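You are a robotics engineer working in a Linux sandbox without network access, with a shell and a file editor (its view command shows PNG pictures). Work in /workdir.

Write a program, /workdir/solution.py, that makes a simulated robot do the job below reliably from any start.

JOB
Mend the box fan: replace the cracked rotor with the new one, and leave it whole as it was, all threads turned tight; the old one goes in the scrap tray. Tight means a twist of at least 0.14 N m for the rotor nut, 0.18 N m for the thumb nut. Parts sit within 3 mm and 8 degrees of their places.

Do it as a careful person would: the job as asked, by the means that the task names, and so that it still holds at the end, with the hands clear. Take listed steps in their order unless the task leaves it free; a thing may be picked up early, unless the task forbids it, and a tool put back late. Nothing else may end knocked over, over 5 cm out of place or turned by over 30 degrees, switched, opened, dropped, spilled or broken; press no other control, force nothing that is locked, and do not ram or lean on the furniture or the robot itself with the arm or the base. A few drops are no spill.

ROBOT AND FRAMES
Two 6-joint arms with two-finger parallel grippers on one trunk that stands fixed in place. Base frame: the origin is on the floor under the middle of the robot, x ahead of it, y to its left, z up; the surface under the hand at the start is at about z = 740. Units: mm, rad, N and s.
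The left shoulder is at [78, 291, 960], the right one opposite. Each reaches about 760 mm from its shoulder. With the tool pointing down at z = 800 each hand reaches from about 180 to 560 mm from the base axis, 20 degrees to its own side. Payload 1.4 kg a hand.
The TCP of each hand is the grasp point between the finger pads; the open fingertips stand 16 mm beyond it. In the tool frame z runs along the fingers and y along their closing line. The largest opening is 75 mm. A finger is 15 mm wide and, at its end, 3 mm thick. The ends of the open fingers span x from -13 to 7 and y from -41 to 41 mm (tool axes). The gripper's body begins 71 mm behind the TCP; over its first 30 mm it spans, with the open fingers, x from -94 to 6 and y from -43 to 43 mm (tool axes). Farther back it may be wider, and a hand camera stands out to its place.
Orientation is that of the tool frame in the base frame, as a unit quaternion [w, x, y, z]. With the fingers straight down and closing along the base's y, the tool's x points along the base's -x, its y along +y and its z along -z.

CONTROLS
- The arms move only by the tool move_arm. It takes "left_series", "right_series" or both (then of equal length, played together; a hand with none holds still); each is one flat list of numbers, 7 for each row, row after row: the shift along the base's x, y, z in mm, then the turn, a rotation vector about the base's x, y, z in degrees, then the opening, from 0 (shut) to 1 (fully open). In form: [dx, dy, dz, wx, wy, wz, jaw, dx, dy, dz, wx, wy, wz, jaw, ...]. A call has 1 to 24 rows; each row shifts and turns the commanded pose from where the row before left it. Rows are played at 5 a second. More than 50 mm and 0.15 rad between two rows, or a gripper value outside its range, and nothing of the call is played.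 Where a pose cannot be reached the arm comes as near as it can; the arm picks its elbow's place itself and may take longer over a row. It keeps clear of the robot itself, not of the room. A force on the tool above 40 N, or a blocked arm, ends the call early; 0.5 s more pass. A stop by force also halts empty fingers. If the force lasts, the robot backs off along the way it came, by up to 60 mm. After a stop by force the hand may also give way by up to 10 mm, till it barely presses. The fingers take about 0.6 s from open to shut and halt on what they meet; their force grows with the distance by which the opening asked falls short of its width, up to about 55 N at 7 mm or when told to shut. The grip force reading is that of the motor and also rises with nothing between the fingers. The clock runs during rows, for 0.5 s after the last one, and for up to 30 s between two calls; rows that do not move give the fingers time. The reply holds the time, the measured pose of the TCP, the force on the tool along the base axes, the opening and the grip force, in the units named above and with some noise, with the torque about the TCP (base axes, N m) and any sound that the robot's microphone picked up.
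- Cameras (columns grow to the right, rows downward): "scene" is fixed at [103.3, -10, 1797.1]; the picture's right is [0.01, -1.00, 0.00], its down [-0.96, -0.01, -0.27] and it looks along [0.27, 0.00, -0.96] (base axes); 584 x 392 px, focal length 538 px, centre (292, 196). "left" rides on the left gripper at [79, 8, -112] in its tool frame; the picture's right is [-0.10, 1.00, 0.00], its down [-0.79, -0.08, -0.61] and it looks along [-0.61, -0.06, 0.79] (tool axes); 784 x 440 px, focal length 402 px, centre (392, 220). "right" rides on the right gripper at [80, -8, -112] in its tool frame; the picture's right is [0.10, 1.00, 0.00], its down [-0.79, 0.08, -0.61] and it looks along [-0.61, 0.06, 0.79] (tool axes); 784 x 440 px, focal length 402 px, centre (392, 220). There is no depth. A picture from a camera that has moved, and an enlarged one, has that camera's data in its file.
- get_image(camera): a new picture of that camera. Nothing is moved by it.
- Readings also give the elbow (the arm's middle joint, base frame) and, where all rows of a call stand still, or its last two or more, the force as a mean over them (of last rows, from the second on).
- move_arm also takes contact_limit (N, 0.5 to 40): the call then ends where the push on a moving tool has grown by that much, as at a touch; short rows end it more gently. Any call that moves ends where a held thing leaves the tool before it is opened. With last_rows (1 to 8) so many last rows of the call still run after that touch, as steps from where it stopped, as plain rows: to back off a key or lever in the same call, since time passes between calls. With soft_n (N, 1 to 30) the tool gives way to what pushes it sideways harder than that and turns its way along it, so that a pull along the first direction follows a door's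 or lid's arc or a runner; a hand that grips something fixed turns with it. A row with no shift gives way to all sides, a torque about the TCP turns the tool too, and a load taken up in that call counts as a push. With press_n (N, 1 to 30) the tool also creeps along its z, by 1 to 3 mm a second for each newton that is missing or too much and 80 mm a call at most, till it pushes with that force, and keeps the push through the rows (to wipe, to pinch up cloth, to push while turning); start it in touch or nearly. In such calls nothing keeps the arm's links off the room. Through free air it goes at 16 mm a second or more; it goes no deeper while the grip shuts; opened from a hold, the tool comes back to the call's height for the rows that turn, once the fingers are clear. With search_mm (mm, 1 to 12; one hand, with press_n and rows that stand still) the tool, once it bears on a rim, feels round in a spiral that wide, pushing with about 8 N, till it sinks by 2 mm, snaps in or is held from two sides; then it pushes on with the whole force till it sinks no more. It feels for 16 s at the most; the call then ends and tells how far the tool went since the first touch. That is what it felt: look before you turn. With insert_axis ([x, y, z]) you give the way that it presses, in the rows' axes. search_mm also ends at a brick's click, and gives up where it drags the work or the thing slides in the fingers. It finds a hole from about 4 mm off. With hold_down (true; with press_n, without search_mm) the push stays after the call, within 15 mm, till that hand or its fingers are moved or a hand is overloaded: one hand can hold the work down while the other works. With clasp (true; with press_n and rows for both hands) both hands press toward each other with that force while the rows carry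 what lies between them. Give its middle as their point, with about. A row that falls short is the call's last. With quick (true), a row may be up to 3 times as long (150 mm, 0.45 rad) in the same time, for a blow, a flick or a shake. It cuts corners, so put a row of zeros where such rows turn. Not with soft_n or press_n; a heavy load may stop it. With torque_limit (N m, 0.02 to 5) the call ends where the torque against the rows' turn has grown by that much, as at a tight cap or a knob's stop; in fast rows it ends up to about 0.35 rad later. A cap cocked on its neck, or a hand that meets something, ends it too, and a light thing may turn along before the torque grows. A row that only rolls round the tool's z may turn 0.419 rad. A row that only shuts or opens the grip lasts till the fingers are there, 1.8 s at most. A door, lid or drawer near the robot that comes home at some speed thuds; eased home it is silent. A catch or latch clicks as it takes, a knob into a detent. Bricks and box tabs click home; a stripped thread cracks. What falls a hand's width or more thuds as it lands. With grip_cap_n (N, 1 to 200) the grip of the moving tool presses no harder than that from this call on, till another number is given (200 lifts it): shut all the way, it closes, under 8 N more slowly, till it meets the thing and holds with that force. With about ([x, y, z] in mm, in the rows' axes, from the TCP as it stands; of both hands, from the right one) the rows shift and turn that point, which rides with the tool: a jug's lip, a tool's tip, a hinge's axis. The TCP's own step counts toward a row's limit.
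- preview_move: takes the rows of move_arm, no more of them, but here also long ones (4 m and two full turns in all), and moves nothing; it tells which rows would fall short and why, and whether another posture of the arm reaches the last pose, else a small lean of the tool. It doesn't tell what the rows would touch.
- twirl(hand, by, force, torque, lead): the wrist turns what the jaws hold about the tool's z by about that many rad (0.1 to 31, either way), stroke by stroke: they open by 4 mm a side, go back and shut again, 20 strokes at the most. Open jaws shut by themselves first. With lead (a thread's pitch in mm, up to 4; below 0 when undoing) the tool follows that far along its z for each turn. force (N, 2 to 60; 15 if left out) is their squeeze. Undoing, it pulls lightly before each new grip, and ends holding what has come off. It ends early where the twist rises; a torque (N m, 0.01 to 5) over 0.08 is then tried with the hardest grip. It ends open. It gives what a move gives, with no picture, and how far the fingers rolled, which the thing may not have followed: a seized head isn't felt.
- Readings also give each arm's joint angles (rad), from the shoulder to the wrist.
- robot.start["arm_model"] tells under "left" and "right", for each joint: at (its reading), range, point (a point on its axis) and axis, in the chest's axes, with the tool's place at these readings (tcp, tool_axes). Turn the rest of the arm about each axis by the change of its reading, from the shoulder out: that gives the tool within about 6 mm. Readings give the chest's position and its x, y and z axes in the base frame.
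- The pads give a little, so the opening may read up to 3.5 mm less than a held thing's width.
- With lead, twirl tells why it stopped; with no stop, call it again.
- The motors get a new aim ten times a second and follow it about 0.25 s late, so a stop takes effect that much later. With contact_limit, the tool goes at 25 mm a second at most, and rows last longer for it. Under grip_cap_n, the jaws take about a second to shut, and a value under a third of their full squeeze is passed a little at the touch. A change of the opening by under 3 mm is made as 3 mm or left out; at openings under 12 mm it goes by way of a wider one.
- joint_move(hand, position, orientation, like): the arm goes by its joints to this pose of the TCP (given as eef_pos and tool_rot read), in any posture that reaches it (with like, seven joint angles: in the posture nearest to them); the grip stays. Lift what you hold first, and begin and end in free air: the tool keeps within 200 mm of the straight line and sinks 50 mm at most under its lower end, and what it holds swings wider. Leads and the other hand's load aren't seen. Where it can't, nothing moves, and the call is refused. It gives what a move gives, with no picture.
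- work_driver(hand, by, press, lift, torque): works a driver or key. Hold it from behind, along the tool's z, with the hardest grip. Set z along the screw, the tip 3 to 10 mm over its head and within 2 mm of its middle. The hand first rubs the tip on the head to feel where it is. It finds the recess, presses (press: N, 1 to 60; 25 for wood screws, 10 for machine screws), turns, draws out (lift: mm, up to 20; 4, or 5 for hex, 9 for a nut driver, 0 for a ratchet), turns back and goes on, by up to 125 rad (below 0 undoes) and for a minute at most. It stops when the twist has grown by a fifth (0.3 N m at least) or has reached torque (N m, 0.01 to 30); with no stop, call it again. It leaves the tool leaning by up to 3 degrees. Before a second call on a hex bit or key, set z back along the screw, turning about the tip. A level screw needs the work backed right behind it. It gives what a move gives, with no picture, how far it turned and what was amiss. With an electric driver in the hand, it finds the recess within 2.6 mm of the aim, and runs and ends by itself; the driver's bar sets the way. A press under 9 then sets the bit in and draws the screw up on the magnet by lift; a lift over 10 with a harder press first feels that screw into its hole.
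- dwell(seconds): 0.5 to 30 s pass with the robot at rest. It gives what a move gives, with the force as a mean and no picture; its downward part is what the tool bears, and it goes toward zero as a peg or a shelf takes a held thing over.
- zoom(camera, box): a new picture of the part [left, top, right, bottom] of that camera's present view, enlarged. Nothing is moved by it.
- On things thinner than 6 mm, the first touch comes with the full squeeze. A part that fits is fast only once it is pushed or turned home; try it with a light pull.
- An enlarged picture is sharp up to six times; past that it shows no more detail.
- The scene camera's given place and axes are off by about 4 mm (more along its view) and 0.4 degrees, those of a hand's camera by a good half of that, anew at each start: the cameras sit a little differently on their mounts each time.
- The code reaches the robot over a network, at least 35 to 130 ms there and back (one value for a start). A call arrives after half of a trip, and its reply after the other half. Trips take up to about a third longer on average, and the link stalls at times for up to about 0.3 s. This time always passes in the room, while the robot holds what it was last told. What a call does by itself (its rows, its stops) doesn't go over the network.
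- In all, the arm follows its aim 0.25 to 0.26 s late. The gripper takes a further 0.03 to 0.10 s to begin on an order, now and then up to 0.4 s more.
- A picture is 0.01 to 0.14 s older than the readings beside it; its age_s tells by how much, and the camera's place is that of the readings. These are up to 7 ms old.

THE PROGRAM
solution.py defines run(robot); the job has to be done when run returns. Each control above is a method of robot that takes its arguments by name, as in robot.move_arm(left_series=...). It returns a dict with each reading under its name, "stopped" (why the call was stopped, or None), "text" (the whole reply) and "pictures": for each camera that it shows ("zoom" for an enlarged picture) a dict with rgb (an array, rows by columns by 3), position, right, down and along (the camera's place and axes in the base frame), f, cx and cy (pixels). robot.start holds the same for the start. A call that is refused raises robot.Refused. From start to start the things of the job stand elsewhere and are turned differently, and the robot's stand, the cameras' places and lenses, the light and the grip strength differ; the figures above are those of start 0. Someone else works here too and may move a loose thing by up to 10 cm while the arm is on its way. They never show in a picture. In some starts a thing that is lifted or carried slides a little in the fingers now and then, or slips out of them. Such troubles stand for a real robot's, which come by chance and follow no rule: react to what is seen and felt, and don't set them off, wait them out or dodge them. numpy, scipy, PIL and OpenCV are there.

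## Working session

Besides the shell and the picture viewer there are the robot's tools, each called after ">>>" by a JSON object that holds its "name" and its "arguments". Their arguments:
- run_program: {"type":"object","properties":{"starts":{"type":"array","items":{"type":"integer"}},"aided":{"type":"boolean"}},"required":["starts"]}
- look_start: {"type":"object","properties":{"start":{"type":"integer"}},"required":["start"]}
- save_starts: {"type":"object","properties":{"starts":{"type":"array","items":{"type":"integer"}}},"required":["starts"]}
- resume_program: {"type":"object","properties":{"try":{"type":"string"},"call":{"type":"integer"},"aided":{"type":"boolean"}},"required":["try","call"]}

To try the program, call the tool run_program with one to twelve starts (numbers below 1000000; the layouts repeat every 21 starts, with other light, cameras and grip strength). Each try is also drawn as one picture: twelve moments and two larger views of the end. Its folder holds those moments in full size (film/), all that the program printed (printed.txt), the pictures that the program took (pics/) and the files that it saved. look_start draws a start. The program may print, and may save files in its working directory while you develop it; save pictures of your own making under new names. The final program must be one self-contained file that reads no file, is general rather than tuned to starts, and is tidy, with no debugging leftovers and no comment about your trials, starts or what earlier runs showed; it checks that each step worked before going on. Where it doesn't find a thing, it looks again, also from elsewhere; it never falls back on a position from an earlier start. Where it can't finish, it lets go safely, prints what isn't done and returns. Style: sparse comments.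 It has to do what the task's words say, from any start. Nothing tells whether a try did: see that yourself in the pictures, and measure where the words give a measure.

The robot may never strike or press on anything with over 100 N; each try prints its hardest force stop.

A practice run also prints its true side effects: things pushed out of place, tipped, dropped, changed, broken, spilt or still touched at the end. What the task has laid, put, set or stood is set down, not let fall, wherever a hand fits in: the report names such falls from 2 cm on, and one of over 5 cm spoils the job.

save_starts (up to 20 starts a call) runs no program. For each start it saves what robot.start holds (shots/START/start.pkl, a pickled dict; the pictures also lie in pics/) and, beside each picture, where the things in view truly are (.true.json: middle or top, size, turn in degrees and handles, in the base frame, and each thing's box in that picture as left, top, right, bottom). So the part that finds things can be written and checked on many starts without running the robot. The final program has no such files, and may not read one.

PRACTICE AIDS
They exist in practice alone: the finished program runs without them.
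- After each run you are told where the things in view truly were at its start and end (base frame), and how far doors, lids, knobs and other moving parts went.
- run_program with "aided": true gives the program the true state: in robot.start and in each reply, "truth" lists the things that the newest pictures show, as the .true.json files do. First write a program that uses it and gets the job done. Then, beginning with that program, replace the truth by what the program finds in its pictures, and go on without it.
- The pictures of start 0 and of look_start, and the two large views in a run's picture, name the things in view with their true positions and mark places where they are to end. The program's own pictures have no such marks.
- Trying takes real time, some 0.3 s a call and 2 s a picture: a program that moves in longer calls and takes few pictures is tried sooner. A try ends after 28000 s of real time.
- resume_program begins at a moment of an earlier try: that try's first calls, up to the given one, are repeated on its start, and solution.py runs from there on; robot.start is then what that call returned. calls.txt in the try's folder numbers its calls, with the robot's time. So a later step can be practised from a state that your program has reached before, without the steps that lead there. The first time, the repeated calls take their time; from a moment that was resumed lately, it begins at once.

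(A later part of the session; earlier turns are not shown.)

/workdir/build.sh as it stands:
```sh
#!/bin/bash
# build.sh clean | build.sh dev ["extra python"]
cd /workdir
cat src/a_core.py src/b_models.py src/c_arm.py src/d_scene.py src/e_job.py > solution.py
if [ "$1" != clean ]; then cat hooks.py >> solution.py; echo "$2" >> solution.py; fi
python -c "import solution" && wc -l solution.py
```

```bash
cd /workdir && cat src/e_job.py
```

```text
# ---------------------------------------------------------------- turning nuts

PITCHES = (15, 20, 25, 30)
LEANS = (38, 32, 26)


def facing(hand, point, pitch, fan):
    """The yaw within reach at which a hand over a point of the fan sees most of it."""
    bearing = hand.bearing(point)
    best = heading(fan.t - point) if apart(fan.t, point) > 20 else bearing
    yaws = sorted(bearing + np.arange(-75, 76, 15), key=lambda yaw: abs(wrap(yaw - best)))
    return next((yaw for yaw in yaws if hand.comes_down(aim(point, yaw, pitch))), bearing)


class Turner:
    """A hand that turns one nut stroke by stroke; sense 1 undoes it, -1 does it up."""

    def __init__(self, scene, nut, sense):
        self.scene, self.nut = scene, nut
        point = scene.seat(nut) + UP * nut.grip
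        options = [(hand, pitch, hand.sweep(point, pitch)) for hand in scene.hands for pitch in PITCHES]
        self.hand, self.pitch, ends = max(
            options, key=lambda o: o[2][1] - o[2][0] - 4 * o[1] - 0.1 * o[0].distance(point))
        self.start, self.end = ends[::sense]
        self.span = abs(self.end - self.start) / 360
        if self.span < 0.1:
            raise Trouble(f"a {nut.name} is out of reach")
        self.open, self.bias = nut.width + 11, 0.0

    def at(self, yaw, lift=0.0):
        return aim(self.scene.seat(self.nut) + UP * (self.nut.grip + lift), yaw, self.pitch)

    def arc(self, start, end, step, feed=0.0):
        shares = np.linspace(0, 1, int(abs(end - start) / step) + 2)[1:]
        return [self.at(start + s * (end - start), s * feed) for s in shares]

    def arrive(self):
        hand, scene = self.hand, self.scene
        scene.alone(hand)
        high = CARRY_HEIGHT - self.at(0).t[2]
        first = facing(hand, self.at(0).t, self.pitch, scene.fan)
        hand.travel(self.at(first, high), self.open)
        scene.sight(hand)
        hand.go(self.at(first, 20), quick=True)
        for yaw in (self.end, self.start):
            hand.go(self.at(yaw, 20), quick=True)
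            scene.look(hand)
        hand.settle(self.at(self.start, 20), 1.0)
        hand.straddle(self.at(self.start), self.nut)
        hand.settle(self.at(self.start), 1.0)
        seen = scene.gauge(scene.look(hand), self.nut)
        if seen is not None and abs(seen - self.nut.rise) < 1.5:
            self.bias = seen - self.nut.rise

    def gauge(self):
        """Correct the counted height of the nut by the one that is seen."""
        seen = self.scene.gauge(self.scene.look(self.hand), self.nut)
        if seen is not None and abs(seen - self.bias - self.nut.rise) > 1.0:
            self.shift(seen - self.bias - self.nut.rise)
        return seen

    def shift(self, change):
        self.nut.rise = float(np.clip(self.nut.rise + change, 0, self.nut.travel))
        self.nut.pose = standing(self.scene.seat(self.nut))

    def stroke(self, step=22, turns=None, squeeze=None, **options):
        """Shut, turn, open and go back. Returns whether the twist stopped the turn."""
        hand, nut = self.hand, self.nut
        end = self.end if turns is None else self.start + (self.end - self.start) * min(1, turns / self.span)
        feed = np.clip(nut.rise + (end - self.start) / 360, 0, nut.travel) - nut.rise
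        turn = self.arc(self.start, end, step, feed)
        steps = [nut.width - (squeeze or nut.squeeze), *turn, turn[-1]]
        if not options:
            self.shift(feed)
            hand.play([*steps, self.open, *self.arc(end, self.start, 22)], quick=True)
            stopped = False
        else:
            stopped = hand.play(steps, quick=True, **options)
            end = self.start + wrap(tool_yaw(hand.pose) - (self.start + end) / 2) + (end - self.start) / 2
            self.shift((end - self.start) / 360)
            hand.play([hand.pose, self.open, *self.arc(end, self.start, 22)], quick=True)
        hand.catch_up(0.3)
        return stopped


# ---------------------------------------------------------------- the job

class Job:
    def __init__(self, robot):
        self.hands = [Hand(robot, "left"), Hand(robot, "right")]
        self.scene = Scene(robot, self.hands)

    def steps(self):
        scene = self.scene
        steps = [("look over the table", self.prepare, None)]
        for part in (*scene.thumb_nuts, scene.guard, scene.rotor_nut):
            steps.append((f"take off a {part.name}", self.take_off, part))
        steps.append(("lay the cracked rotor in the scrap tray", self.scrap, scene.old_rotor))
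        for part in (scene.new_rotor, scene.rotor_nut, scene.guard, *(scene.thumb_nuts[k] for k in (0, 2, 1, 3))):
            steps.append((f"fit a {part.name}", self.put_on, part))
        return steps

    def prepare(self, _):
        for hand in self.hands:
            hand.calibrate()
        self.scene.find_fan()
        for hand in self.hands:
            self.scene.look(hand)
        self.scene.survey()

    def holder(self, part):
        return next((hand for hand in self.hands if hand.part is part), None)

    # ------------------------------------------------------------ planning

    def stances(self, point, pitches=PITCHES):
        """Hands and pitches that reach a point, the easiest first."""
        options = [(hand, pitch) for hand in self.hands for pitch in pitches
                   if any(hand.comes_down(aim(point, hand.bearing(point) + off, pitch)) for off in (0, 60, -60))]
        return sorted(options, key=lambda o: o[0].distance(point) + 8 * o[1])

    def yaw_for(self, hand, pitch, point, part, yaws=None, least=9.0):
        """A yaw at which a hand can come down on a point, well clear of other things if it can be; or None."""
        if yaws is None:
            yaws = hand.bearing(point) + np.array([0, 20, -20, 40, -40, 60, -60, 80, -80, 100, -100])
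        room = {yaw: 12 if part.mounted else min(12, self.scene.clearance(aim(point, yaw, pitch), part))
                for yaw in yaws if abs(wrap(yaw - hand.bearing(point))) <= 115}
        ranked = sorted(room, key=room.get, reverse=True)
        return next((yaw for yaw in ranked if room[yaw] > least and hand.comes_down(aim(point, yaw, pitch))), None)

    def grip_yaw(self, hand, pitch, part):
        fan, yaws = self.scene.fan, None
        if part is self.scene.guard:
            usual = part.pose.yaw + hand.bearing(fan.t) - fan.yaw - wrap(hand.bearing(fan.t) - fan.yaw - 45, 90)
            yaws = [usual + quarter + off for off in (0, 20, -20) for quarter in (0, 90, -90, 180)]
        elif part.mounted:
            return facing(hand, part.handle, pitch, fan)
        return self.yaw_for(hand, pitch, part.handle, part, yaws, 1)

    def righting_grips(self, nut):
        """Hand, pitch, yaw and final pitch that bring a toppled nut nearer to upright, or at least lay it better."""
        tilt, hands = nut.pose.tilt, sorted(self.hands, key=lambda hand: hand.distance(nut.handle))
        head = heading(nut.pose.R[:, 2]) + (np.array([0, 10, -10]) if tilt < 150 else np.arange(0, 360, 30))
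        for lean, hand, side in itertools.product(LEANS, hands, (-1, 1)):
            yaw = self.yaw_for(hand, side * lean, nut.handle, nut, head + 90 + 90 * side, 2)
            last = -side * min(LEANS[0], tilt - lean)
            if yaw is not None and self.free_spot(nut, [(hand, last)]):
                yield hand, side * lean, yaw, last
        for hand, pitch in self.stances(nut.handle):
            yaws = [head[0] + quarter + off for off in (0, 15, -15, 30, -30) for quarter in (90, -90, 180, 0)]
            yaw = self.yaw_for(hand, pitch, nut.handle, nut, yaws, 1)
            if yaw is not None:
                yield hand, pitch, yaw, pitch

    def free_spot(self, part, stances):
        """A bare place for a part that all the stances can reach, with the yaw for the first; or None."""
        room, fan = self.scene.room(part), self.scene.fan.t
        cost = (apart(GRID, self.scene.seat(part)) - 3 * np.minimum(room - part.radius, 45)
                + 3 * np.maximum(GRID[..., 0] - fan[0] - 40, 0) + 4 * np.maximum(330 - GRID[..., 0], 0))
        for hand, _ in stances:
            cost += 2 * np.maximum(np.abs(hand.distance(GRID) - 350) - 80, 0)
        cost[(room < part.radius + part.margin) | (GRID[..., 0] < 290)] = np.inf
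        loose = copy.copy(part)
        loose.mounted = False
        for _ in range(12):
            if np.isfinite(cost.min()):
                spot = GRID[np.unravel_index(cost.argmin(), cost.shape)] + UP * TABLE
                yaws = [self.yaw_for(hand, pitch, spot + UP * part.grip, loose) for hand, pitch in stances]
                if None not in yaws:
                    return spot, yaws[0]
                cost[apart(GRID, spot) < 30] = np.inf
        return None

    # ------------------------------------------------------------ picking and placing

    def pick(self, part, hand, pitch, yaw):
        scene = self.scene

        def over(height):
            return aim(part.handle + UP * height, yaw, pitch)

        def refresh():
            if part.mounted:
                return scene.sight(hand)
            before = part.handle
            part.lost = not scene.follow(scene.look(hand), part) or apart(before, part.handle) > min(25, 0.6 * part.radius)
            if part.lost:
                raise Trouble(f"the {part.name} is not where it was")

        scene.alone(hand)
        gap = part.width + (11 if part.mounted else np.clip(2 * scene.clearance(over(0), part) + 4, 10, 24))
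        if apart(hand.pose.t, part.pose.t) > 4 or hand.pose.t[2] > over(10).t[2]:
            hand.travel(over(max(50, CARRY_HEIGHT - over(0).t[2]) if part.mounted else 50), gap)
            refresh()
            hand.go(over(22))
            refresh()
            hand.settle(over(22), 1.0)
            hand.straddle(over(0), part)
        else:
            hand.go(over(0), quick=True)
        refresh()
        hand.settle(over(0))
        hand.play([(part.height if part.toppled else part.width) - part.squeeze] * 2)
        if not hand.grips(part):
            raise Trouble(f"the fingers missed the {part.name}")
        grip = hand.pose
        across = grip.R[:, 1]
        hand.part, hand.pitch = part, pitch
        hand.hold = grip.inverse() @ (part.pose + across * (across @ (grip.t - part.handle)))
        if part.mounted:
            self.draw_off(hand)
        else:
            hand.go(grip + UP * 25)
            self.check_hold(hand, scene.look(hand))

    def draw_off(self, hand):
        """Lift a part off the fan, after a short pull has shown that the case doesn't come along."""
        part, grip = hand.part, hand.pose
        fast = hand.feel(grip + UP * 6, 3, 1.5 * TOUCH)
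        view = self.scene.look(hand)
        fast = fast or (part.travel and (not view.shows_fan or hand.pose.t[2] < grip.t[2] + 2))
        if fast or hand.feel(grip + UP * (part.stem + 6), 5, 1.5 * TOUCH):
            hand.go(grip)
            hand.let_go()
            part.rise = max(0, part.rise - 0.5)
            raise Trouble(f"the {part.name} is still fast")
        part.mounted = False
        self.check_hold(hand, self.scene.sight(hand))

    def check_hold(self, hand, view):
        if not hand.grips(hand.part):
            raise Trouble(f"the {hand.part.name} slipped out of the fingers")
        self.scene.inspect(view, hand)

    def carrying(self, hand, point, yaw):
        """The pose of the grip that holds its part on a point, upright or as nearly as the hand can lean."""
        if hand.part.toppled:
            grip = aim(point, yaw, hand.pitch)
            return grip + UP * (point[2] - hand.part.lowest(grip @ hand.hold))
        grip = hand.hold.inverse()
        return standing(point, yaw - tool_yaw(grip)) @ grip

    def set_down(self, hand, spot, yaw):
        part = hand.part
        hand.go(self.carrying(hand, spot + UP * 12, yaw))
        self.check_hold(hand, self.scene.look(hand))
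        hand.catch_up(1)
        touched = hand.feel(self.carrying(hand, spot - UP * 10, yaw), 3)
        pose = hand.pose @ hand.hold
        if touched and part.lowest(pose) > spot[2] + 9:
            raise Trouble(f"something is in the way of the {part.name}")
        part.pose = standing(at_height(pose.t, part.lowest(pose)), pose.yaw)
        hand.let_go()

    def park(self, hand, others=()):
        scene, part = self.scene, hand.part
        place = self.free_spot(part, [(hand, hand.pitch), *others])
        if not place:
            raise Trouble(f"there is no room for the {part.name}")
        spot, yaw = place
        hand.travel(self.carrying(hand, at_height(spot, TABLE + 55), yaw))
        view = scene.look(hand)
        self.check_hold(hand, view)
        if scene.taken(view, spot, part, hand):
            scene.bare &= apart(GRID, spot) > part.radius + 10
            raise Trouble(f"the place for the {part.name} is taken")
        self.set_down(hand, spot, yaw)

    def insert(self, hand):
        scene, part = self.scene, hand.part
        part.rise = part.travel
        seat = scene.seat(part)
        yaw = facing(hand, seat + UP * part.grip, hand.pitch, scene.fan)

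        def over(height, offset=0.0):
            askew = wrap(yaw - tool_yaw(hand.hold.inverse()) - scene.fan.yaw, 90) if part is scene.guard else 0
            return self.carrying(hand, seat + UP * height + spin(yaw)[:, 0] * offset, yaw - askew)

        hand.travel(Pose(at_height(over(0).t, CARRY_HEIGHT), over(0).R))
        self.check_hold(hand, scene.sight(hand))
        for offset in (0, 0, 1.5, -1.5, 3, -3):
            hand.go(over(part.stem + 4, offset))
            for _ in range(4):
                self.check_hold(hand, scene.sight(hand))
                if hand.settle(over(part.stem + 4, offset), 0.5):
                    break
            hand.feel(over(-2, offset), 4)
            self.check_hold(hand, scene.sight(hand))
            if part.pose.t[2] < seat[2] + 2.5:
                part.mounted, part.pose = True, standing(seat, part.pose.yaw)
                hand.let_go()
                return
        self.park(hand)
        raise Trouble(f"the {part.name} does not go on")

    # ------------------------------------------------------------ steps

    def loosen(self, nut):
        turner = Turner(self.scene, nut, 1)
        turner.arrive()
        for count in range(int(3 * nut.travel / turner.span)):
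            if nut.rise < nut.travel:
                turner.stroke(squeeze=None if nut.rise else 7)
                if count % 3 == 2:
                    turner.gauge()
            else:
                for _ in range(round(0.6 / turner.span)):
                    turner.stroke()
                turner.gauge()
                if nut.rise == nut.travel:
                    return turner.hand, turner.pitch
        raise Trouble(f"a {nut.name} does not come loose")

    def tighten(self, nut):
        turner = Turner(self.scene, nut, -1)
        turner.arrive()
        limit, squeeze = nut.twist + 0.14, None
        for count in range(int(3 * nut.travel / turner.span)):
            if nut.rise > turner.span + 0.6:
                turner.stroke()
                if count % 3 == 1:
                    turner.gauge()
            elif turner.stroke(10, None, squeeze, torque_limit=limit):
                turner.gauge()
                if nut.rise < 1 and turner.stroke(4, 0.1, squeeze, torque_limit=limit):
                    return
            elif turner.gauge() is not None and nut.rise == 0 and count > nut.travel / turner.span + 1:
                squeeze = 8
        raise Trouble(f"a {nut.name} does not get tight")

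    def take_out(self, part, wanted):
        """Have a hand hold a part of the fan, in a stance that suits what comes next."""
        if part.lost or part.toppled:
            self.scene.search(part)
        if part.toppled:
            for hand, pitch, yaw, last in self.righting_grips(part):
                self.pick(part, hand, pitch, yaw)
                hand.pitch = last
                return
        stances = [] if part.toppled else self.stances(part.handle, PITCHES + (() if part.mounted else LEANS[:1]))
        if part.mounted and part.travel:
            stances.insert(0, self.loosen(part))
        options = [(hand, pitch, self.grip_yaw(hand, pitch, part)) for hand, pitch in stances]
        options = [option for option in options if option[2] is not None]
        if not options:
            raise Trouble(f"the {part.name} is out of reach")
        self.pick(part, *next((option for option in options if wanted(*option[:2])), options[0]))

    def take_off(self, part):
        if not self.holder(part):
            self.take_out(part, lambda hand, pitch: self.free_spot(part, [(hand, pitch)]))
        self.park(self.holder(part))

    def bring(self, part, point):
        """Have the part in a hand that reaches a point, passing it over the table if need be."""
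        stances = self.stances(point + UP * part.grip)
        for _ in range(6):
            if not self.holder(part):
                self.take_out(part, lambda *stance: stance in stances)
            hand = self.holder(part)
            if (hand, hand.pitch) in stances and not part.toppled:
                return hand
            self.park(hand, [] if part.toppled else stances[:1])
        raise Trouble(f"the {part.name} can't be brought to its place")

    def watch_tray(self, hand):
        """Look at the tray from where a held rotor leaves its near rim in view."""
        tray = self.scene.tray
        before, yaw = tray.pose.t, hand.bearing(tray.pose.t)
        any(hand.peer(at_height(before, TABLE + 135) - back * spin(yaw)[:, 0], yaw, 0) for back in (70, 0))
        view = self.scene.look(hand)
        if hand.part:
            self.check_hold(hand, view)
        tray.lost = not self.scene.locate(view.without(hand.load()), tray)
        if tray.lost or apart(before, tray.pose.t) > 25:
            raise Trouble("the scrap tray is not where it was")
        return view

    def scrap(self, rotor):
        scene, tray = self.scene, self.scene.tray
        if tray.lost:
            scene.search(tray)
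        hand = self.bring(rotor, tray.pose.t)
        self.watch_tray(hand)
        spot = tray.pose(UP * tray.floor)
        yaw = self.yaw_for(hand, hand.pitch, spot + UP * rotor.grip, rotor, least=1)
        if yaw is None:
            raise Trouble("the scrap tray is out of reach")
        hand.travel(self.carrying(hand, spot + UP * 60, yaw))
        view = scene.look(hand)
        self.check_hold(hand, view)
        fit = scene.match(view.without(hand.load()), tray, [tray.pose], 24)
        if not fit or apart(fit.pose.t, spot) > 12:
            raise Trouble("the scrap tray has shifted")
        self.set_down(hand, spot, yaw)
        rotor.lost = not scene.locate(self.watch_tray(hand), rotor)
        if rotor.lost or np.abs(tray.pose.inverse()(rotor.pose.t)).max() > tray.half - rotor.radius:
            raise Trouble("the cracked rotor does not lie in the tray")

    def put_on(self, part):
        if not part.mounted:
            self.insert(self.bring(part, self.scene.fan(part.seat)))
        if part.travel:
            self.tighten(part)

    def recover(self):
        """After trouble: note what has left the fingers, and get the hands into free air."""
        for hand in self.hands:
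            hand.play([hand.asked_gap])
            if hand.part and (hand.part.mounted or not hand.grips(hand.part)):
                hand.part.lost = not hand.part.mounted
                hand.part = None
            if not hand.part and hand.asked_gap < FULL_GAP:
                hand.play([hand.pose, min(FULL_GAP, hand.gap + 10)])
            hand.rise()

    def attempt(self, action, part):
        for count in range(6):
            try:
                if count:
                    self.recover()
                action(part)
                return True
            except (Trouble, self.scene.robot.Refused) as trouble:
                print("Trouble:", trouble)
        return False

    def withdraw(self, _):
        self.recover()
        for hand in self.hands:
            if hand.part:
                self.park(hand)
            hand.rest()


def run(robot):
    job = Job(robot)
    steps = job.steps()
    while steps and job.attempt(*steps[0][1:]):
        steps.pop(0)
    job.attempt(job.withdraw, None)
    print("Not done: " + "; ".join(step[0] for step in steps) if steps else "The fan is mended.")
```

```bash
cd /workdir && cat hooks.py && ./build.sh dev
```

```text
# ================================================================ dev hooks
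import pickle, time, traceback, os
np.set_printoptions(precision=1, suppress=True, linewidth=200)
RESUME = None
STOP_AFTER = None
class _D: calls = 0; truth = []; t = 0; log = []; job = None; fits = []; step = -1; t0 = time.time(); last = None; states = {}
def _say(*a):
    with open('trace.txt', 'a') as f: print('%4d %6.1f' % (_D.calls, _D.t), *a, file=f)
class _Proxy:
    def __init__(s, r): s.r = r; s.start = r.start; s.Refused = r.Refused
    def __getattr__(s, name):
        f = getattr(s.r, name)
        def call(**kw):
            r = f(**kw); _D.calls += 1; _D.t = r.get('t', _D.t); _D.last = r
            if 'truth' in r and name == 'get_image': _D.truth = r['truth']
            if name == 'move_arm':
                side = 'left' if 'left_series' in kw else 'right'
                ex = [l for l in r['text'].split('\n') if l and not l.startswith(('left_', 'right_', 't:', 'chest')) and 'joints allow' not in l]
                rows = np.reshape(kw[side + '_series'], (-1, 7))
                _say('   mv', side[0], len(rows), rows[:, :6].sum(0), 'jaw %.0f' % (rows[-1, 6] * 75), {k: v for k, v in kw.items() if 'series' not in k} or '', 'F', np.array(r[side + '_wrist_force']), 'Tz', r[side + '_wrist_torque'][2], 'gap', r[side + '_opening'], r[side + '_grasp_force'], ex or '')
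            return r
        return call
def _true(part, near):
    case = [t for t in _D.truth if t['name'] == 'box fan case']
    if case: _D.case = case[0]
    if not hasattr(_D, 'case'): return None
    c = np.array(_D.case['centre']) * [1, 1, 0]
    name = {'guard': 'wire guard'}.get(part.name, part.name)
    T = [t for t in _D.truth if t['name'] == name and 'centre' in t]
    if not T: return None
    t = min(T, key=lambda t: np.linalg.norm(np.array(t['centre']) - c - [0, 0, TABLE] - near))
    return np.array(t['centre']) - c - [0, 0, TABLE], t['yaw'], t['tilt']
def _cmp(part):
    fan = _D.job.scene.fan; p = fan.inverse() @ part.pose; mid = p(UP * part.height / 2); t = _true(part, mid)
    return '%s at %s yaw %.1f tilt %.1f' % (part.name, p.t, p.yaw, p.tilt) + (' | est-true %s yaw %s tilt %s' % (mid - t[0], t[1], t[2]) if t else '')
def _pp(p): return None if p is None else (p.t, p.R)
_Fit0 = Fit.__init__
def _fit(s, view, model, *a, **k):
    _Fit0(s, view, model, *a, **k); _D.fits.append(s)
Fit.__init__ = _fit
def _fs(): r = ' '.join('%d/%d' % (f.good, f.visible) for f in _D.fits[-3:]); _D.fits = []; return r
_look0 = Scene.look
def _look(s, hand):
    before = hand.pose; _D.fits = []
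    v = _look0(s, hand); st = before.step_to(hand.pose, before.t)
    _say('look', hand.side[0], 'at', s.fan.inverse()(hand.pose.t), 'yaw %.0f' % tool_yaw(hand.pose), v.shows_fan, _fs(), 'innov', st[:3], np.degrees(st[3:]))
    _D.log.append(dict(call=_D.calls, side=hand.side, camera=_pp(v.camera), pose=_pp(hand.pose), before=_pp(before), reading=_pp(hand.reading), joints=hand.joints, mount=_pp(hand.mount), gap=hand.gap, gain=v.gain, truth=_D.truth, fan=_pp(s.fan), shows=v.shows_fan, step=_D.step,
                       part=None if not hand.part else s.parts.index(hand.part), hold=_pp(hand.hold), parts=[(_pp(p.pose), p.mounted, p.lost, p.rise) for p in s.parts]))
    return v
Scene.look = _look
_loc0 = Scene.locate
def _loc(s, view, part):
    r = _loc0(s, view, part); _say('  locate', bool(r), _fs(), _cmp(part) if part.pose is not None else part.name); _D.log and _D.log[-1].setdefault('locate', (s.parts.index(part), _pp(part.pose), bool(r))); return r
Scene.locate = _loc
_ins0 = Scene.inspect
def _ins(s, view, hand):
    r = _ins0(s, view, hand); h = standing([0, 0, 0], tool_yaw(hand.pose)).inverse() @ Pose(R=hand.pose.R) @ hand.hold
    _say('  inspect', r, _fs(), 'hold', h(UP * hand.part.grip), np.degrees(h.R[:2, 2]), _cmp(hand.part)); _D.log[-1]['inspect'] = (s.parts.index(hand.part), _pp(hand.part.pose), r); return r
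Scene.inspect = _ins
_g0 = Scene.gauge
def _g(s, view, nut):
    r = _g0(s, view, nut); t = _true(nut, nut.seat)
    _say('  gauge', r if r is None else round(r, 2), 'count %.2f' % nut.rise, _fs(), 'true', t); _D.log[-1]['gauge'] = (s.parts.index(nut), nut.rise, r); return r
Scene.gauge = _g
def _wrap(cls, name):
    f = getattr(cls, name)
    def g(s, *a, **k):
        _say('>>', name, *[getattr(x, 'name', None) or getattr(x, 'side', None) or (np.round(x, 1) if isinstance(x, (float, int, np.ndarray)) else '') for x in a])
        try: return f(s, *a, **k)
        except Trouble as e:
            if not hasattr(e, 'said'): e.said = 1; _say('!! TROUBLE', e); print('  [call %d, t %.0f, step %d]' % (_D.calls, _D.t, _D.step), end=' ')
            raise
    g.__name__ = name; setattr(cls, name, g)
for _n in [n for n in ('pick', 'draw_off', 'set_down', 'park', 'insert', 'loosen', 'tighten', 'scrap', 'recover', 'take_off', 'put_on', 'prepare', 'right', 'finish') if hasattr(Job, n)]: _wrap(Job, _n)
_wrap(Scene, 'search')
_lg0 = Hand.let_go
def _lg(s):
    p = s.part; _lg0(s); _say('  let go', p.name, _D.job.scene.fan.inverse()(p.pose.t))
Hand.let_go = _lg
def _enc(x):
    S = _D.job.scene
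    if isinstance(x, Pose): return ('@pose', x.t, x.R)
    if isinstance(x, Part): return ('@part', S.parts.index(x))
    return x
def _dec(x):
    if isinstance(x, tuple) and x and isinstance(x[0], str) and x[0] == '@pose': return Pose(x[1], x[2])
    if isinstance(x, tuple) and x and isinstance(x[0], str) and x[0] == '@part': return _D.job.scene.parts[x[1]]
    return x
def _objs():
    J = _D.job
    return [J.scene, *J.scene.parts, *J.hands, *[h.drift for h in J.hands]]
def _state():
    ok = (int, float, bool, np.ndarray, np.floating, np.bool_, Pose, type(None))
    return pickle.dumps([{k: _enc(v) for k, v in o.__dict__.items() if isinstance(v, ok) or k == 'part'} for o in _objs()])
def _dump():
    pickle.dump(_D.log, open('log.pkl', 'wb'))
_att0 = Job.attempt
def _att(s, action, part):
    _D.step += 1
    if RESUME and _D.step < _D.first and action.__name__ != 'withdraw': return True
    if STOP_AFTER is not None and _D.step > STOP_AFTER and action.__name__ != 'withdraw': return False
    _say('==== step', _D.step, action.__name__, part and part.name, 'real %.0f' % (time.time() - _D.t0))
    _dump()
    def act(p):
        pickle.dump(dict(step=_D.step, state=_state(), case=getattr(_D, 'case', None), start=_D.start), open('state_%d.pkl' % _D.calls, 'wb'))
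        return action(p)
    return _att0(s, act, part)
Job.attempt = _att
_job0 = Job.__init__
def _job(s, robot):
    _D.job = s
    if RESUME:
        st = pickle.load(open('/workdir/runs/%s/state_%d.pkl' % RESUME, 'rb')); now = robot.start; robot.start = _D.start = st['start']
        _job0(s, robot)
        for o, d in zip(_objs(), pickle.loads(st['state'])): o.__dict__.update({k: _dec(v) for k, v in d.items()})
        _D.first, _D.calls = st['step'], RESUME[1]
        if st['case']: _D.case = st['case']
    else:
        _D.start = dict(robot.start); _D.start['pictures'] = {c: {k: v for k, v in p.items() if k != 'rgb'} for c, p in robot.start['pictures'].items()}; _job0(s, robot)
Job.__init__ = _job
_run0 = run
def run(robot):
    try: _run0(_Proxy(robot))
    except Exception: _say(traceback.format_exc()); print(traceback.format_exc()[-600:])
    finally: _dump(); print('calls', _D.calls, 't', _D.t, 'real %.0f' % (time.time() - _D.t0))
_ex0 = Scene.examine
def _ex(s, nut, place):
    _say('>> examine', s.fan.inverse()(place)); r = _ex0(s, nut, place); _D.fits = []; _say('  examine', r, _cmp(nut), 'head %.0f' % heading(nut.pose.R[:, 2])); return r
Scene.examine = _ex
_fol0 = Scene.follow
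def _fol(s, view, part):
    r = _fol0(s, view, part); _say('  follow', bool(r), _fs(), _cmp(part)); _D.log[-1].setdefault('locate', (s.parts.index(part), _pp(part.pose), bool(r))); return r
Scene.follow = _fol
1810 solution.py
```

>>> {"name": "run_program", "arguments": {"starts": [14,33,54,55,29,31,9,12,18,19,20,24], "aided": true}}

```text
start 14: the program ran to its end; ended at 1439 s after 856 calls; force stops 0; side effects: none; picture: runs/030_start14/film.png
truly, at the start (base frame, mm): new rotor middle [323.0, 263.0, 751.0], turned -16.0 degrees; wire guard middle [408.0, 60.0, 807.0], turned -90.0 degrees; rotor nut middle [408.0, 60.0, 792.0], turned -90.0 degrees; thumb nut middle [351.0, 117.0, 813.0], turned -90.0 degrees; thumb nut middle [465.0, 117.0, 813.0], turned -90.0 degrees; thumb nut middle [351.0, 3.0, 813.0], turned -90.0 degrees; thumb nut middle [465.0, 3.0, 813.0], turned -90.0 degrees; cracked rotor middle [408.0, 60.0, 773.0], turned -90.0 degrees; scrap tray top [468.0, -240.0, 744.0], turned -90.0 degrees; box fan case middle [408.0, 60.0, 781.0], turned -90.0 degrees; scrap tray middle [468.0, -240.0, 757.0], turned -90.0 degrees; box fan leaflet middle [677.0, 78.0, 873.0], turned -89.0 degrees
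truly, at the end (base frame, mm): new rotor middle [408.0, 59.0, 773.0], turned -43.0 degrees; wire guard middle [408.0, 60.0, 807.0], turned -90.0 degrees; rotor nut middle [408.0, 59.0, 792.0], turned -82.0 degrees; thumb nut middle [350.0, 116.0, 813.0], turned -113.0 degrees; thumb nut middle [464.0, 116.0, 813.0], turned -113.0 degrees; thumb nut middle [351.0, 2.0, 813.0], turned -180.0 degrees; thumb nut middle [465.0, 2.0, 813.0], turned -129.0 degrees; cracked rotor middle [470.0, -240.0, 755.0], turned -125.0 degrees; scrap tray top [468.0, -240.0, 744.0], turned -90.0 degrees; scrap tray middle [468.0, -240.0, 757.0], turned -90.0 degrees; box fan case middle [408.0, 59.0, 781.0], turned -90.0 degrees
The fan is mended.
calls 856 t 1439.4 real 1649

start 33: the program ran to its end; ended at 1454 s after 849 calls; force stops 0; side effects: none; picture: runs/030_start33/film.png
truly, at the start (base frame, mm): new rotor middle [367.0, 334.0, 751.0], turned 116.0 degrees; wire guard middle [358.0, 110.0, 807.0], turned -90.0 degrees; rotor nut middle [358.0, 110.0, 792.0], turned -90.0 degrees; thumb nut middle [301.0, 167.0, 813.0], turned -90.0 degrees; thumb nut middle [415.0, 167.0, 813.0], turned -90.0 degrees; thumb nut middle [301.0, 53.0, 813.0], turned -90.0 degrees; thumb nut middle [415.0, 53.0, 813.0], turned -90.0 degrees; cracked rotor middle [358.0, 110.0, 773.0], turned -90.0 degrees; scrap tray top [418.0, -190.0, 744.0], turned -90.0 degrees; box fan case middle [358.0, 110.0, 781.0], turned -90.0 degrees; scrap tray middle [418.0, -190.0, 757.0], turned -90.0 degrees; box fan leaflet middle [662.0, 3.0, 873.0], turned -89.0 degrees
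truly, at the end (base frame, mm): new rotor middle [357.0, 110.0, 773.0], turned 78.0 degrees; wire guard middle [357.0, 111.0, 807.0], turned -90.0 degrees; rotor nut middle [357.0, 110.0, 792.0], turned -74.0 degrees; thumb nut middle [300.0, 167.0, 813.0], turned -138.0 degrees; thumb nut middle [414.0, 167.0, 813.0], turned -114.0 degrees; thumb nut middle [300.0, 53.0, 813.0], turned -157.0 degrees; thumb nut middle [414.0, 53.0, 813.0], turned -79.0 degrees; cracked rotor middle [417.0, -191.0, 755.0], turned -124.0 degrees; scrap tray top [418.0, -190.0, 744.0], turned -90.0 degrees; scrap tray middle [418.0, -190.0, 757.0], turned -90.0 degrees; box fan case middle [357.0, 110.0, 781.0], turned -90.0 degrees
The fan is mended.
calls 849 t 1453.6 real 1713

start 54: the program ran to its end; ended at 957 s after 666 calls; force stops 0; side effects: none; picture: runs/030_start54/film.png
truly, at the start (base frame, mm): new rotor middle [367.0, 334.0, 751.0], turned 116.0 degrees; wire guard middle [358.0, 110.0, 807.0], turned -90.0 degrees; rotor nut middle [358.0, 110.0, 792.0], turned -90.0 degrees; thumb nut middle [301.0, 167.0, 813.0], turned -90.0 degrees; thumb nut middle [415.0, 167.0, 813.0], turned -90.0 degrees; thumb nut middle [301.0, 53.0, 813.0], turned -90.0 degrees; thumb nut middle [415.0, 53.0, 813.0], turned -90.0 degrees; cracked rotor middle [358.0, 110.0, 773.0], turned -90.0 degrees; scrap tray top [418.0, -190.0, 744.0], turned -90.0 degrees; box fan case middle [358.0, 110.0, 781.0], turned -90.0 degrees; scrap tray middle [418.0, -190.0, 757.0], turned -90.0 degrees; box fan leaflet middle [662.0, 3.0, 873.0], turned -89.0 degrees
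truly, at the end (base frame, mm): new rotor middle [358.0, 110.0, 773.0], turned 78.0 degrees; wire guard middle [414.0, 516.0, 747.0], turned -15.0 degrees; rotor nut middle [491.0, 224.0, 747.0], turned -46.0 degrees; thumb nut middle [319.0, 247.0, 750.0], turned -29.0 degrees; thumb nut middle [415.0, 247.0, 750.0], turned 6.0 degrees; thumb nut middle [302.0, -41.0, 750.0], turned -140.0 degrees; thumb nut middle [364.0, -32.0, 750.0], turned -129.0 degrees; cracked rotor middle [417.0, -191.0, 755.0], turned -124.0 degrees; scrap tray top [418.0, -190.0, 744.0], turned -90.0 degrees; box fan case middle [358.0, 110.0, 781.0], turned -89.0 degrees; scrap tray middle [418.0, -190.0, 757.0], turned -90.0 degrees
  [call 415, t 698, step 9] Trouble: the rotor nut is not where it was
  [call 466, t 750, step 9] Trouble: the rotor nut is nowhere to be seen
  [call 516, t 801, step 9] Trouble: the rotor nut is nowhere to be seen
  [call 566, t 853, step 9] Trouble: the rotor nut is nowhere to be seen
  [call 614, t 903, step 9] Trouble: the rotor nut is nowhere to be seen
  [call 662, t 953, step 9] Trouble: the rotor nut is nowhere to be seen
Not done: fit a rotor nut; fit a guard; fit a thumb nut; fit a thumb nut; fit a thumb nut; fit a thumb nut
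calls 666 t 956.6 real 1097

start 55: the program ran to its end; ended at 1466 s after 858 calls; force stops 0; side effects: none; picture: runs/030_start55/film.png
truly, at the start (base frame, mm): new rotor middle [364.0, 128.0, 751.0], turned 141.0 degrees; wire guard middle [358.0, -40.0, 807.0], turned -90.0 degrees; rotor nut middle [358.0, -40.0, 792.0], turned -90.0 degrees; thumb nut middle [301.0, 17.0, 813.0], turned -90.0 degrees; thumb nut middle [415.0, 17.0, 813.0], turned -90.0 degrees; thumb nut middle [301.0, -97.0, 813.0], turned -90.0 degrees; thumb nut middle [415.0, -97.0, 813.0], turned -90.0 degrees; cracked rotor middle [358.0, -40.0, 773.0], turned -90.0 degrees; scrap tray top [418.0, -340.0, 744.0], turned -90.0 degrees; box fan case middle [358.0, -40.0, 781.0], turned -90.0 degrees; scrap tray middle [418.0, -340.0, 757.0], turned -90.0 degrees; box fan leaflet middle [584.0, 11.0, 873.0], turned -86.0 degrees
truly, at the end (base frame, mm): new rotor middle [357.0, -41.0, 773.0], turned 123.0 degrees; wire guard middle [358.0, -40.0, 807.0], turned -90.0 degrees; rotor nut middle [358.0, -41.0, 792.0], turned -76.0 degrees; thumb nut middle [300.0, 16.0, 813.0], turned -109.0 degrees; thumb nut middle [414.0, 17.0, 813.0], turned -116.0 degrees; thumb nut middle [301.0, -98.0, 813.0], turned -111.0 degrees; thumb nut middle [415.0, -97.0, 813.0], turned -107.0 degrees; cracked rotor middle [420.0, -341.0, 755.0], turned -138.0 degrees; scrap tray top [418.0, -340.0, 744.0], turned -90.0 degrees; scrap tray middle [418.0, -340.0, 757.0], turned -90.0 degrees; box fan case middle [358.0, -41.0, 781.0], turned -90.0 degrees
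The fan is mended.
calls 858 t 1466.2 real 1622

start 29: the program ran to its end; ended at 1381 s after 858 calls; force stops 0; side effects: none; picture: runs/030_start29/film.png
truly, at the start (base frame, mm): new rotor middle [370.0, 128.0, 751.0], turned -102.0 degrees; wire guard middle [358.0, -90.0, 807.0], turned -90.0 degrees; rotor nut middle [358.0, -90.0, 792.0], turned -90.0 degrees; thumb nut middle [301.0, -33.0, 813.0], turned -90.0 degrees; thumb nut middle [415.0, -33.0, 813.0], turned -90.0 degrees; thumb nut middle [301.0, -147.0, 813.0], turned -90.0 degrees; thumb nut middle [415.0, -147.0, 813.0], turned -90.0 degrees; cracked rotor middle [358.0, -90.0, 773.0], turned -90.0 degrees; scrap tray top [418.0, -390.0, 744.0], turned -90.0 degrees; box fan case middle [358.0, -90.0, 781.0], turned -90.0 degrees; scrap tray middle [418.0, -390.0, 757.0], turned -90.0 degrees; box fan leaflet middle [629.0, 19.0, 873.0], turned -86.0 degrees
truly, at the end (base frame, mm): new rotor middle [358.0, -91.0, 773.0], turned -125.0 degrees; wire guard middle [358.0, -90.0, 807.0], turned -90.0 degrees; rotor nut middle [357.0, -91.0, 792.0], turned -153.0 degrees; thumb nut middle [300.0, -34.0, 813.0], turned -80.0 degrees; thumb nut middle [414.0, -34.0, 813.0], turned -105.0 degrees; thumb nut middle [300.0, -148.0, 813.0], turned -108.0 degrees; thumb nut middle [414.0, -148.0, 813.0], turned -103.0 degrees; cracked rotor middle [418.0, -391.0, 755.0], turned -138.0 degrees; scrap tray top [418.0, -390.0, 744.0], turned -90.0 degrees; scrap tray middle [418.0, -390.0, 757.0], turned -90.0 degrees; box fan case middle [357.0, -91.0, 781.0], turned -90.0 degrees
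The fan is mended.
calls 858 t 1381.0 real 1531

start 31: the program ran to its end; ended at 1505 s after 901 calls; force stops 0; side effects: none; picture: runs/030_start31/film.png
truly, at the start (base frame, mm): new rotor middle [425.0, 189.0, 751.0], turned 64.0 degrees; wire guard middle [358.0, 10.0, 807.0], turned -90.0 degrees; rotor nut middle [358.0, 10.0, 792.0], turned -90.0 degrees; thumb nut middle [301.0, 67.0, 813.0], turned -90.0 degrees; thumb nut middle [415.0, 67.0, 813.0], turned -90.0 degrees; thumb nut middle [301.0, -47.0, 813.0], turned -90.0 degrees; thumb nut middle [415.0, -47.0, 813.0], turned -90.0 degrees; cracked rotor middle [358.0, 10.0, 773.0], turned -90.0 degrees; scrap tray top [418.0, -290.0, 744.0], turned -90.0 degrees; box fan case middle [358.0, 10.0, 781.0], turned -90.0 degrees; scrap tray middle [418.0, -290.0, 757.0], turned -90.0 degrees; box fan leaflet middle [674.0, -60.0, 873.0], turned -97.0 degrees
truly, at the end (base frame, mm): new rotor middle [358.0, 10.0, 773.0], turned 39.0 degrees; wire guard middle [357.0, 9.0, 807.0], turned -89.0 degrees; rotor nut middle [358.0, 10.0, 792.0], turned -75.0 degrees; thumb nut middle [300.0, 66.0, 813.0], turned -104.0 degrees; thumb nut middle [414.0, 68.0, 813.0], turned -113.0 degrees; thumb nut middle [302.0, -48.0, 813.0], turned -106.0 degrees; thumb nut middle [416.0, -46.0, 813.0], turned -114.0 degrees; cracked rotor middle [421.0, -289.0, 755.0], turned -134.0 degrees; scrap tray top [418.0, -290.0, 744.0], turned -90.0 degrees; scrap tray middle [418.0, -290.0, 757.0], turned -90.0 degrees; box fan case middle [358.0, 10.0, 781.0], turned -89.0 degrees
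The fan is mended.
calls 901 t 1504.5 real 1685

start 9: the program ran to its end; ended at 1486 s after 852 calls; force stops 0; side effects: none; picture: runs/030_start9/film.png
truly, at the start (base frame, mm): new rotor middle [394.0, 146.0, 751.0], turned 110.0 degrees; wire guard middle [358.0, -40.0, 807.0], turned -90.0 degrees; rotor nut middle [358.0, -40.0, 792.0], turned -90.0 degrees; thumb nut middle [301.0, 17.0, 813.0], turned -90.0 degrees; thumb nut middle [415.0, 17.0, 813.0], turned -90.0 degrees; thumb nut middle [301.0, -97.0, 813.0], turned -90.0 degrees; thumb nut middle [415.0, -97.0, 813.0], turned -90.0 degrees; cracked rotor middle [358.0, -40.0, 773.0], turned -90.0 degrees; scrap tray top [418.0, -340.0, 744.0], turned -90.0 degrees; box fan case middle [358.0, -40.0, 781.0], turned -90.0 degrees; scrap tray middle [418.0, -340.0, 757.0], turned -90.0 degrees; box fan leaflet middle [675.0, -164.0, 873.0], turned -96.0 degrees
truly, at the end (base frame, mm): new rotor middle [357.0, -41.0, 773.0], turned 86.0 degrees; wire guard middle [358.0, -41.0, 807.0], turned -90.0 degrees; rotor nut middle [358.0, -41.0, 792.0], turned -77.0 degrees; thumb nut middle [300.0, 16.0, 813.0], turned -111.0 degrees; thumb nut middle [414.0, 17.0, 813.0], turned -108.0 degrees; thumb nut middle [301.0, -98.0, 813.0], turned -112.0 degrees; thumb nut middle [415.0, -97.0, 813.0], turned -105.0 degrees; cracked rotor middle [420.0, -339.0, 755.0], turned -135.0 degrees; scrap tray top [418.0, -340.0, 744.0], turned -90.0 degrees; scrap tray middle [418.0, -340.0, 757.0], turned -90.0 degrees; box fan case middle [358.0, -41.0, 781.0], turned -90.0 degrees; box fan leaflet middle [675.0, -164.0, 873.0], turned -96.0 degrees
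The fan is mended.
calls 852 t 1485.8 real 1656

start 12: the program ran to its end; ended at 1340 s after 851 calls; force stops 0; side effects: none; picture: runs/030_start12/film.png
truly, at the start (base frame, mm): new rotor middle [367.0, 334.0, 751.0], turned 116.0 degrees; wire guard middle [358.0, 110.0, 807.0], turned -90.0 degrees; rotor nut middle [358.0, 110.0, 792.0], turned -90.0 degrees; thumb nut middle [301.0, 167.0, 813.0], turned -90.0 degrees; thumb nut middle [415.0, 167.0, 813.0], turned -90.0 degrees; thumb nut middle [301.0, 53.0, 813.0], turned -90.0 degrees; thumb nut middle [415.0, 53.0, 813.0], turned -90.0 degrees; cracked rotor middle [358.0, 110.0, 773.0], turned -90.0 degrees; scrap tray top [418.0, -190.0, 744.0], turned -90.0 degrees; box fan case middle [358.0, 110.0, 781.0], turned -90.0 degrees; scrap tray middle [418.0, -190.0, 757.0], turned -90.0 degrees; box fan leaflet middle [662.0, 3.0, 873.0], turned -89.0 degrees
truly, at the end (base frame, mm): new rotor middle [359.0, 111.0, 773.0], turned 78.0 degrees; wire guard middle [359.0, 111.0, 807.0], turned -90.0 degrees; rotor nut middle [359.0, 111.0, 792.0], turned -76.0 degrees; thumb nut middle [302.0, 168.0, 813.0], turned -111.0 degrees; thumb nut middle [416.0, 167.0, 813.0], turned -112.0 degrees; thumb nut middle [302.0, 54.0, 813.0], turned -158.0 degrees; thumb nut middle [416.0, -89.0, 753.0], turned 61.0 degrees; cracked rotor middle [417.0, -191.0, 755.0], turned -124.0 degrees; scrap tray top [418.0, -190.0, 744.0], turned -90.0 degrees; scrap tray middle [418.0, -190.0, 757.0], turned -90.0 degrees; box fan case middle [359.0, 111.0, 781.0], turned -90.0 degrees
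  [call 776, t 1234, step 14] Trouble: the thumb nut is not where it was
  [call 794, t 1250, step 14] Trouble: the thumb nut is out of reach
  [call 808, t 1270, step 14] Trouble: the thumb nut is out of reach
  [call 822, t 1288, step 14] Trouble: the thumb nut is out of reach
  [call 835, t 1307, step 14] Trouble: the thumb nut is out of reach
  [call 847, t 1326, step 14] Trouble: the thumb nut is out of reach
Not done: fit a thumb nut
calls 851 t 1340.1 real 1515

start 18: the program ran to its end; ended at 1510 s after 955 calls; force stops 0; side effects: none; picture: runs/030_start18/film.png
truly, at the start (base frame, mm): new rotor middle [381.0, 89.0, 751.0], turned -142.0 degrees; wire guard middle [458.0, -90.0, 807.0], turned -90.0 degrees; rotor nut middle [458.0, -90.0, 792.0], turned -90.0 degrees; thumb nut middle [401.0, -33.0, 813.0], turned -90.0 degrees; thumb nut middle [515.0, -33.0, 813.0], turned -90.0 degrees; thumb nut middle [401.0, -147.0, 813.0], turned -90.0 degrees; thumb nut middle [515.0, -147.0, 813.0], turned -90.0 degrees; cracked rotor middle [458.0, -90.0, 773.0], turned -90.0 degrees; scrap tray top [518.0, -390.0, 744.0], turned -90.0 degrees; box fan case middle [458.0, -90.0, 781.0], turned -90.0 degrees; scrap tray middle [518.0, -390.0, 757.0], turned -90.0 degrees
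truly, at the end (base frame, mm): new rotor middle [458.0, -90.0, 773.0], turned -129.0 degrees; wire guard middle [457.0, -90.0, 807.0], turned -90.0 degrees; rotor nut middle [458.0, -91.0, 792.0], turned -80.0 degrees; thumb nut middle [400.0, -34.0, 813.0], turned -100.0 degrees; thumb nut middle [514.0, -33.0, 813.0], turned 133.0 degrees; thumb nut middle [401.0, -148.0, 813.0], turned -106.0 degrees; thumb nut middle [515.0, -147.0, 813.0], turned -106.0 degrees; cracked rotor middle [519.0, -390.0, 755.0], turned -129.0 degrees; scrap tray top [518.0, -390.0, 744.0], turned -90.0 degrees; scrap tray middle [518.0, -390.0, 757.0], turned -90.0 degrees; box fan case middle [458.0, -91.0, 781.0], turned -90.0 degrees
The fan is mended.
calls 955 t 1510.4 real 1684

start 19: the program ran to its end; ended at 1425 s after 857 calls; force stops 0; side effects: none; picture: runs/030_start19/film.png
truly, at the start (base frame, mm): new rotor middle [363.0, 256.0, 751.0], turned -137.0 degrees; wire guard middle [358.0, 60.0, 807.0], turned -90.0 degrees; rotor nut middle [358.0, 60.0, 792.0], turned -90.0 degrees; thumb nut middle [301.0, 117.0, 813.0], turned -90.0 degrees; thumb nut middle [415.0, 117.0, 813.0], turned -90.0 degrees; thumb nut middle [301.0, 3.0, 813.0], turned -90.0 degrees; thumb nut middle [415.0, 3.0, 813.0], turned -90.0 degrees; cracked rotor middle [358.0, 60.0, 773.0], turned -90.0 degrees; scrap tray top [418.0, -240.0, 744.0], turned -90.0 degrees; box fan case middle [358.0, 60.0, 781.0], turned -90.0 degrees; scrap tray middle [418.0, -240.0, 757.0], turned -90.0 degrees; box fan leaflet middle [656.0, -43.0, 873.0], turned -94.0 degrees
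truly, at the end (base frame, mm): new rotor middle [357.0, 60.0, 773.0], turned -170.0 degrees; wire guard middle [358.0, 60.0, 807.0], turned -90.0 degrees; rotor nut middle [358.0, 60.0, 792.0], turned -79.0 degrees; thumb nut middle [301.0, 118.0, 813.0], turned -114.0 degrees; thumb nut middle [300.0, 4.0, 813.0], turned -147.0 degrees; thumb nut middle [414.0, 2.0, 813.0], turned -67.0 degrees; cracked rotor middle [423.0, -245.0, 755.0], turned -131.0 degrees; scrap tray top [418.0, -240.0, 744.0], turned -90.0 degrees; scrap tray middle [418.0, -240.0, 757.0], turned -90.0 degrees; box fan case middle [358.0, 60.0, 781.0], turned -91.0 degrees
The fan is mended.
calls 857 t 1425.4 real 1638

start 20: the program ran to its end; ended at 1449 s after 929 calls; force stops 0; side effects: none; picture: runs/030_start20/film.png
truly, at the start (base frame, mm): new rotor middle [487.0, 184.0, 751.0], turned -91.0 degrees; wire guard middle [458.0, 10.0, 807.0], turned -90.0 degrees; rotor nut middle [458.0, 10.0, 792.0], turned -90.0 degrees; thumb nut middle [401.0, 67.0, 813.0], turned -90.0 degrees; thumb nut middle [515.0, 67.0, 813.0], turned -90.0 degrees; thumb nut middle [401.0, -47.0, 813.0], turned -90.0 degrees; thumb nut middle [515.0, -47.0, 813.0], turned -90.0 degrees; cracked rotor middle [458.0, 10.0, 773.0], turned -90.0 degrees; scrap tray top [518.0, -290.0, 744.0], turned -90.0 degrees; box fan case middle [458.0, 10.0, 781.0], turned -90.0 degrees; scrap tray middle [518.0, -290.0, 757.0], turned -90.0 degrees
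truly, at the end (base frame, mm): new rotor middle [457.0, 10.0, 773.0], turned -114.0 degrees; wire guard middle [458.0, 11.0, 807.0], turned -90.0 degrees; rotor nut middle [458.0, 10.0, 792.0], turned -77.0 degrees; thumb nut middle [400.0, 66.0, 813.0], turned -101.0 degrees; thumb nut middle [514.0, 67.0, 813.0], turned -162.0 degrees; thumb nut middle [401.0, -48.0, 813.0], turned -104.0 degrees; thumb nut middle [515.0, -47.0, 813.0], turned 133.0 degrees; cracked rotor middle [519.0, -291.0, 755.0], turned -124.0 degrees; scrap tray top [518.0, -290.0, 744.0], turned -90.0 degrees; scrap tray middle [518.0, -290.0, 757.0], turned -90.0 degrees; box fan case middle [458.0, 10.0, 781.0], turned -90.0 degrees
The fan is mended.
calls 929 t 1449.0 real 1709

start 24: the program ran to its end; ended at 1465 s after 869 calls; force stops 0; side effects: none; picture: runs/030_start24/film.png
truly, at the start (base frame, mm): new rotor middle [481.0, 230.0, 751.0], turned -29.0 degrees; wire guard middle [408.0, 10.0, 807.0], turned -90.0 degrees; rotor nut middle [408.0, 10.0, 792.0], turned -90.0 degrees; thumb nut middle [351.0, 67.0, 813.0], turned -90.0 degrees; thumb nut middle [465.0, 67.0, 813.0], turned -90.0 degrees; thumb nut middle [351.0, -47.0, 813.0], turned -90.0 degrees; thumb nut middle [465.0, -47.0, 813.0], turned -90.0 degrees; cracked rotor middle [408.0, 10.0, 773.0], turned -90.0 degrees; scrap tray top [468.0, -290.0, 744.0], turned -90.0 degrees; box fan case middle [408.0, 10.0, 781.0], turned -90.0 degrees; scrap tray middle [468.0, -290.0, 757.0], turned -90.0 degrees; box fan leaflet middle [709.0, -99.0, 873.0], turned -82.0 degrees
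truly, at the end (base frame, mm): new rotor middle [408.0, 9.0, 773.0], turned -1.0 degrees; wire guard middle [408.0, 10.0, 807.0], turned -90.0 degrees; rotor nut middle [408.0, 10.0, 792.0], turned -76.0 degrees; thumb nut middle [350.0, 66.0, 813.0], turned -110.0 degrees; thumb nut middle [464.0, 67.0, 813.0], turned -112.0 degrees; thumb nut middle [351.0, -48.0, 813.0], turned -109.0 degrees; thumb nut middle [465.0, -47.0, 813.0], turned -109.0 degrees; cracked rotor middle [469.0, -290.0, 755.0], turned -129.0 degrees; scrap tray top [468.0, -290.0, 744.0], turned -90.0 degrees; scrap tray middle [468.0, -290.0, 757.0], turned -90.0 degrees; box fan case middle [408.0, 10.0, 781.0], turned -90.0 degrees
The fan is mended.
calls 869 t 1465.4 real 1616
```

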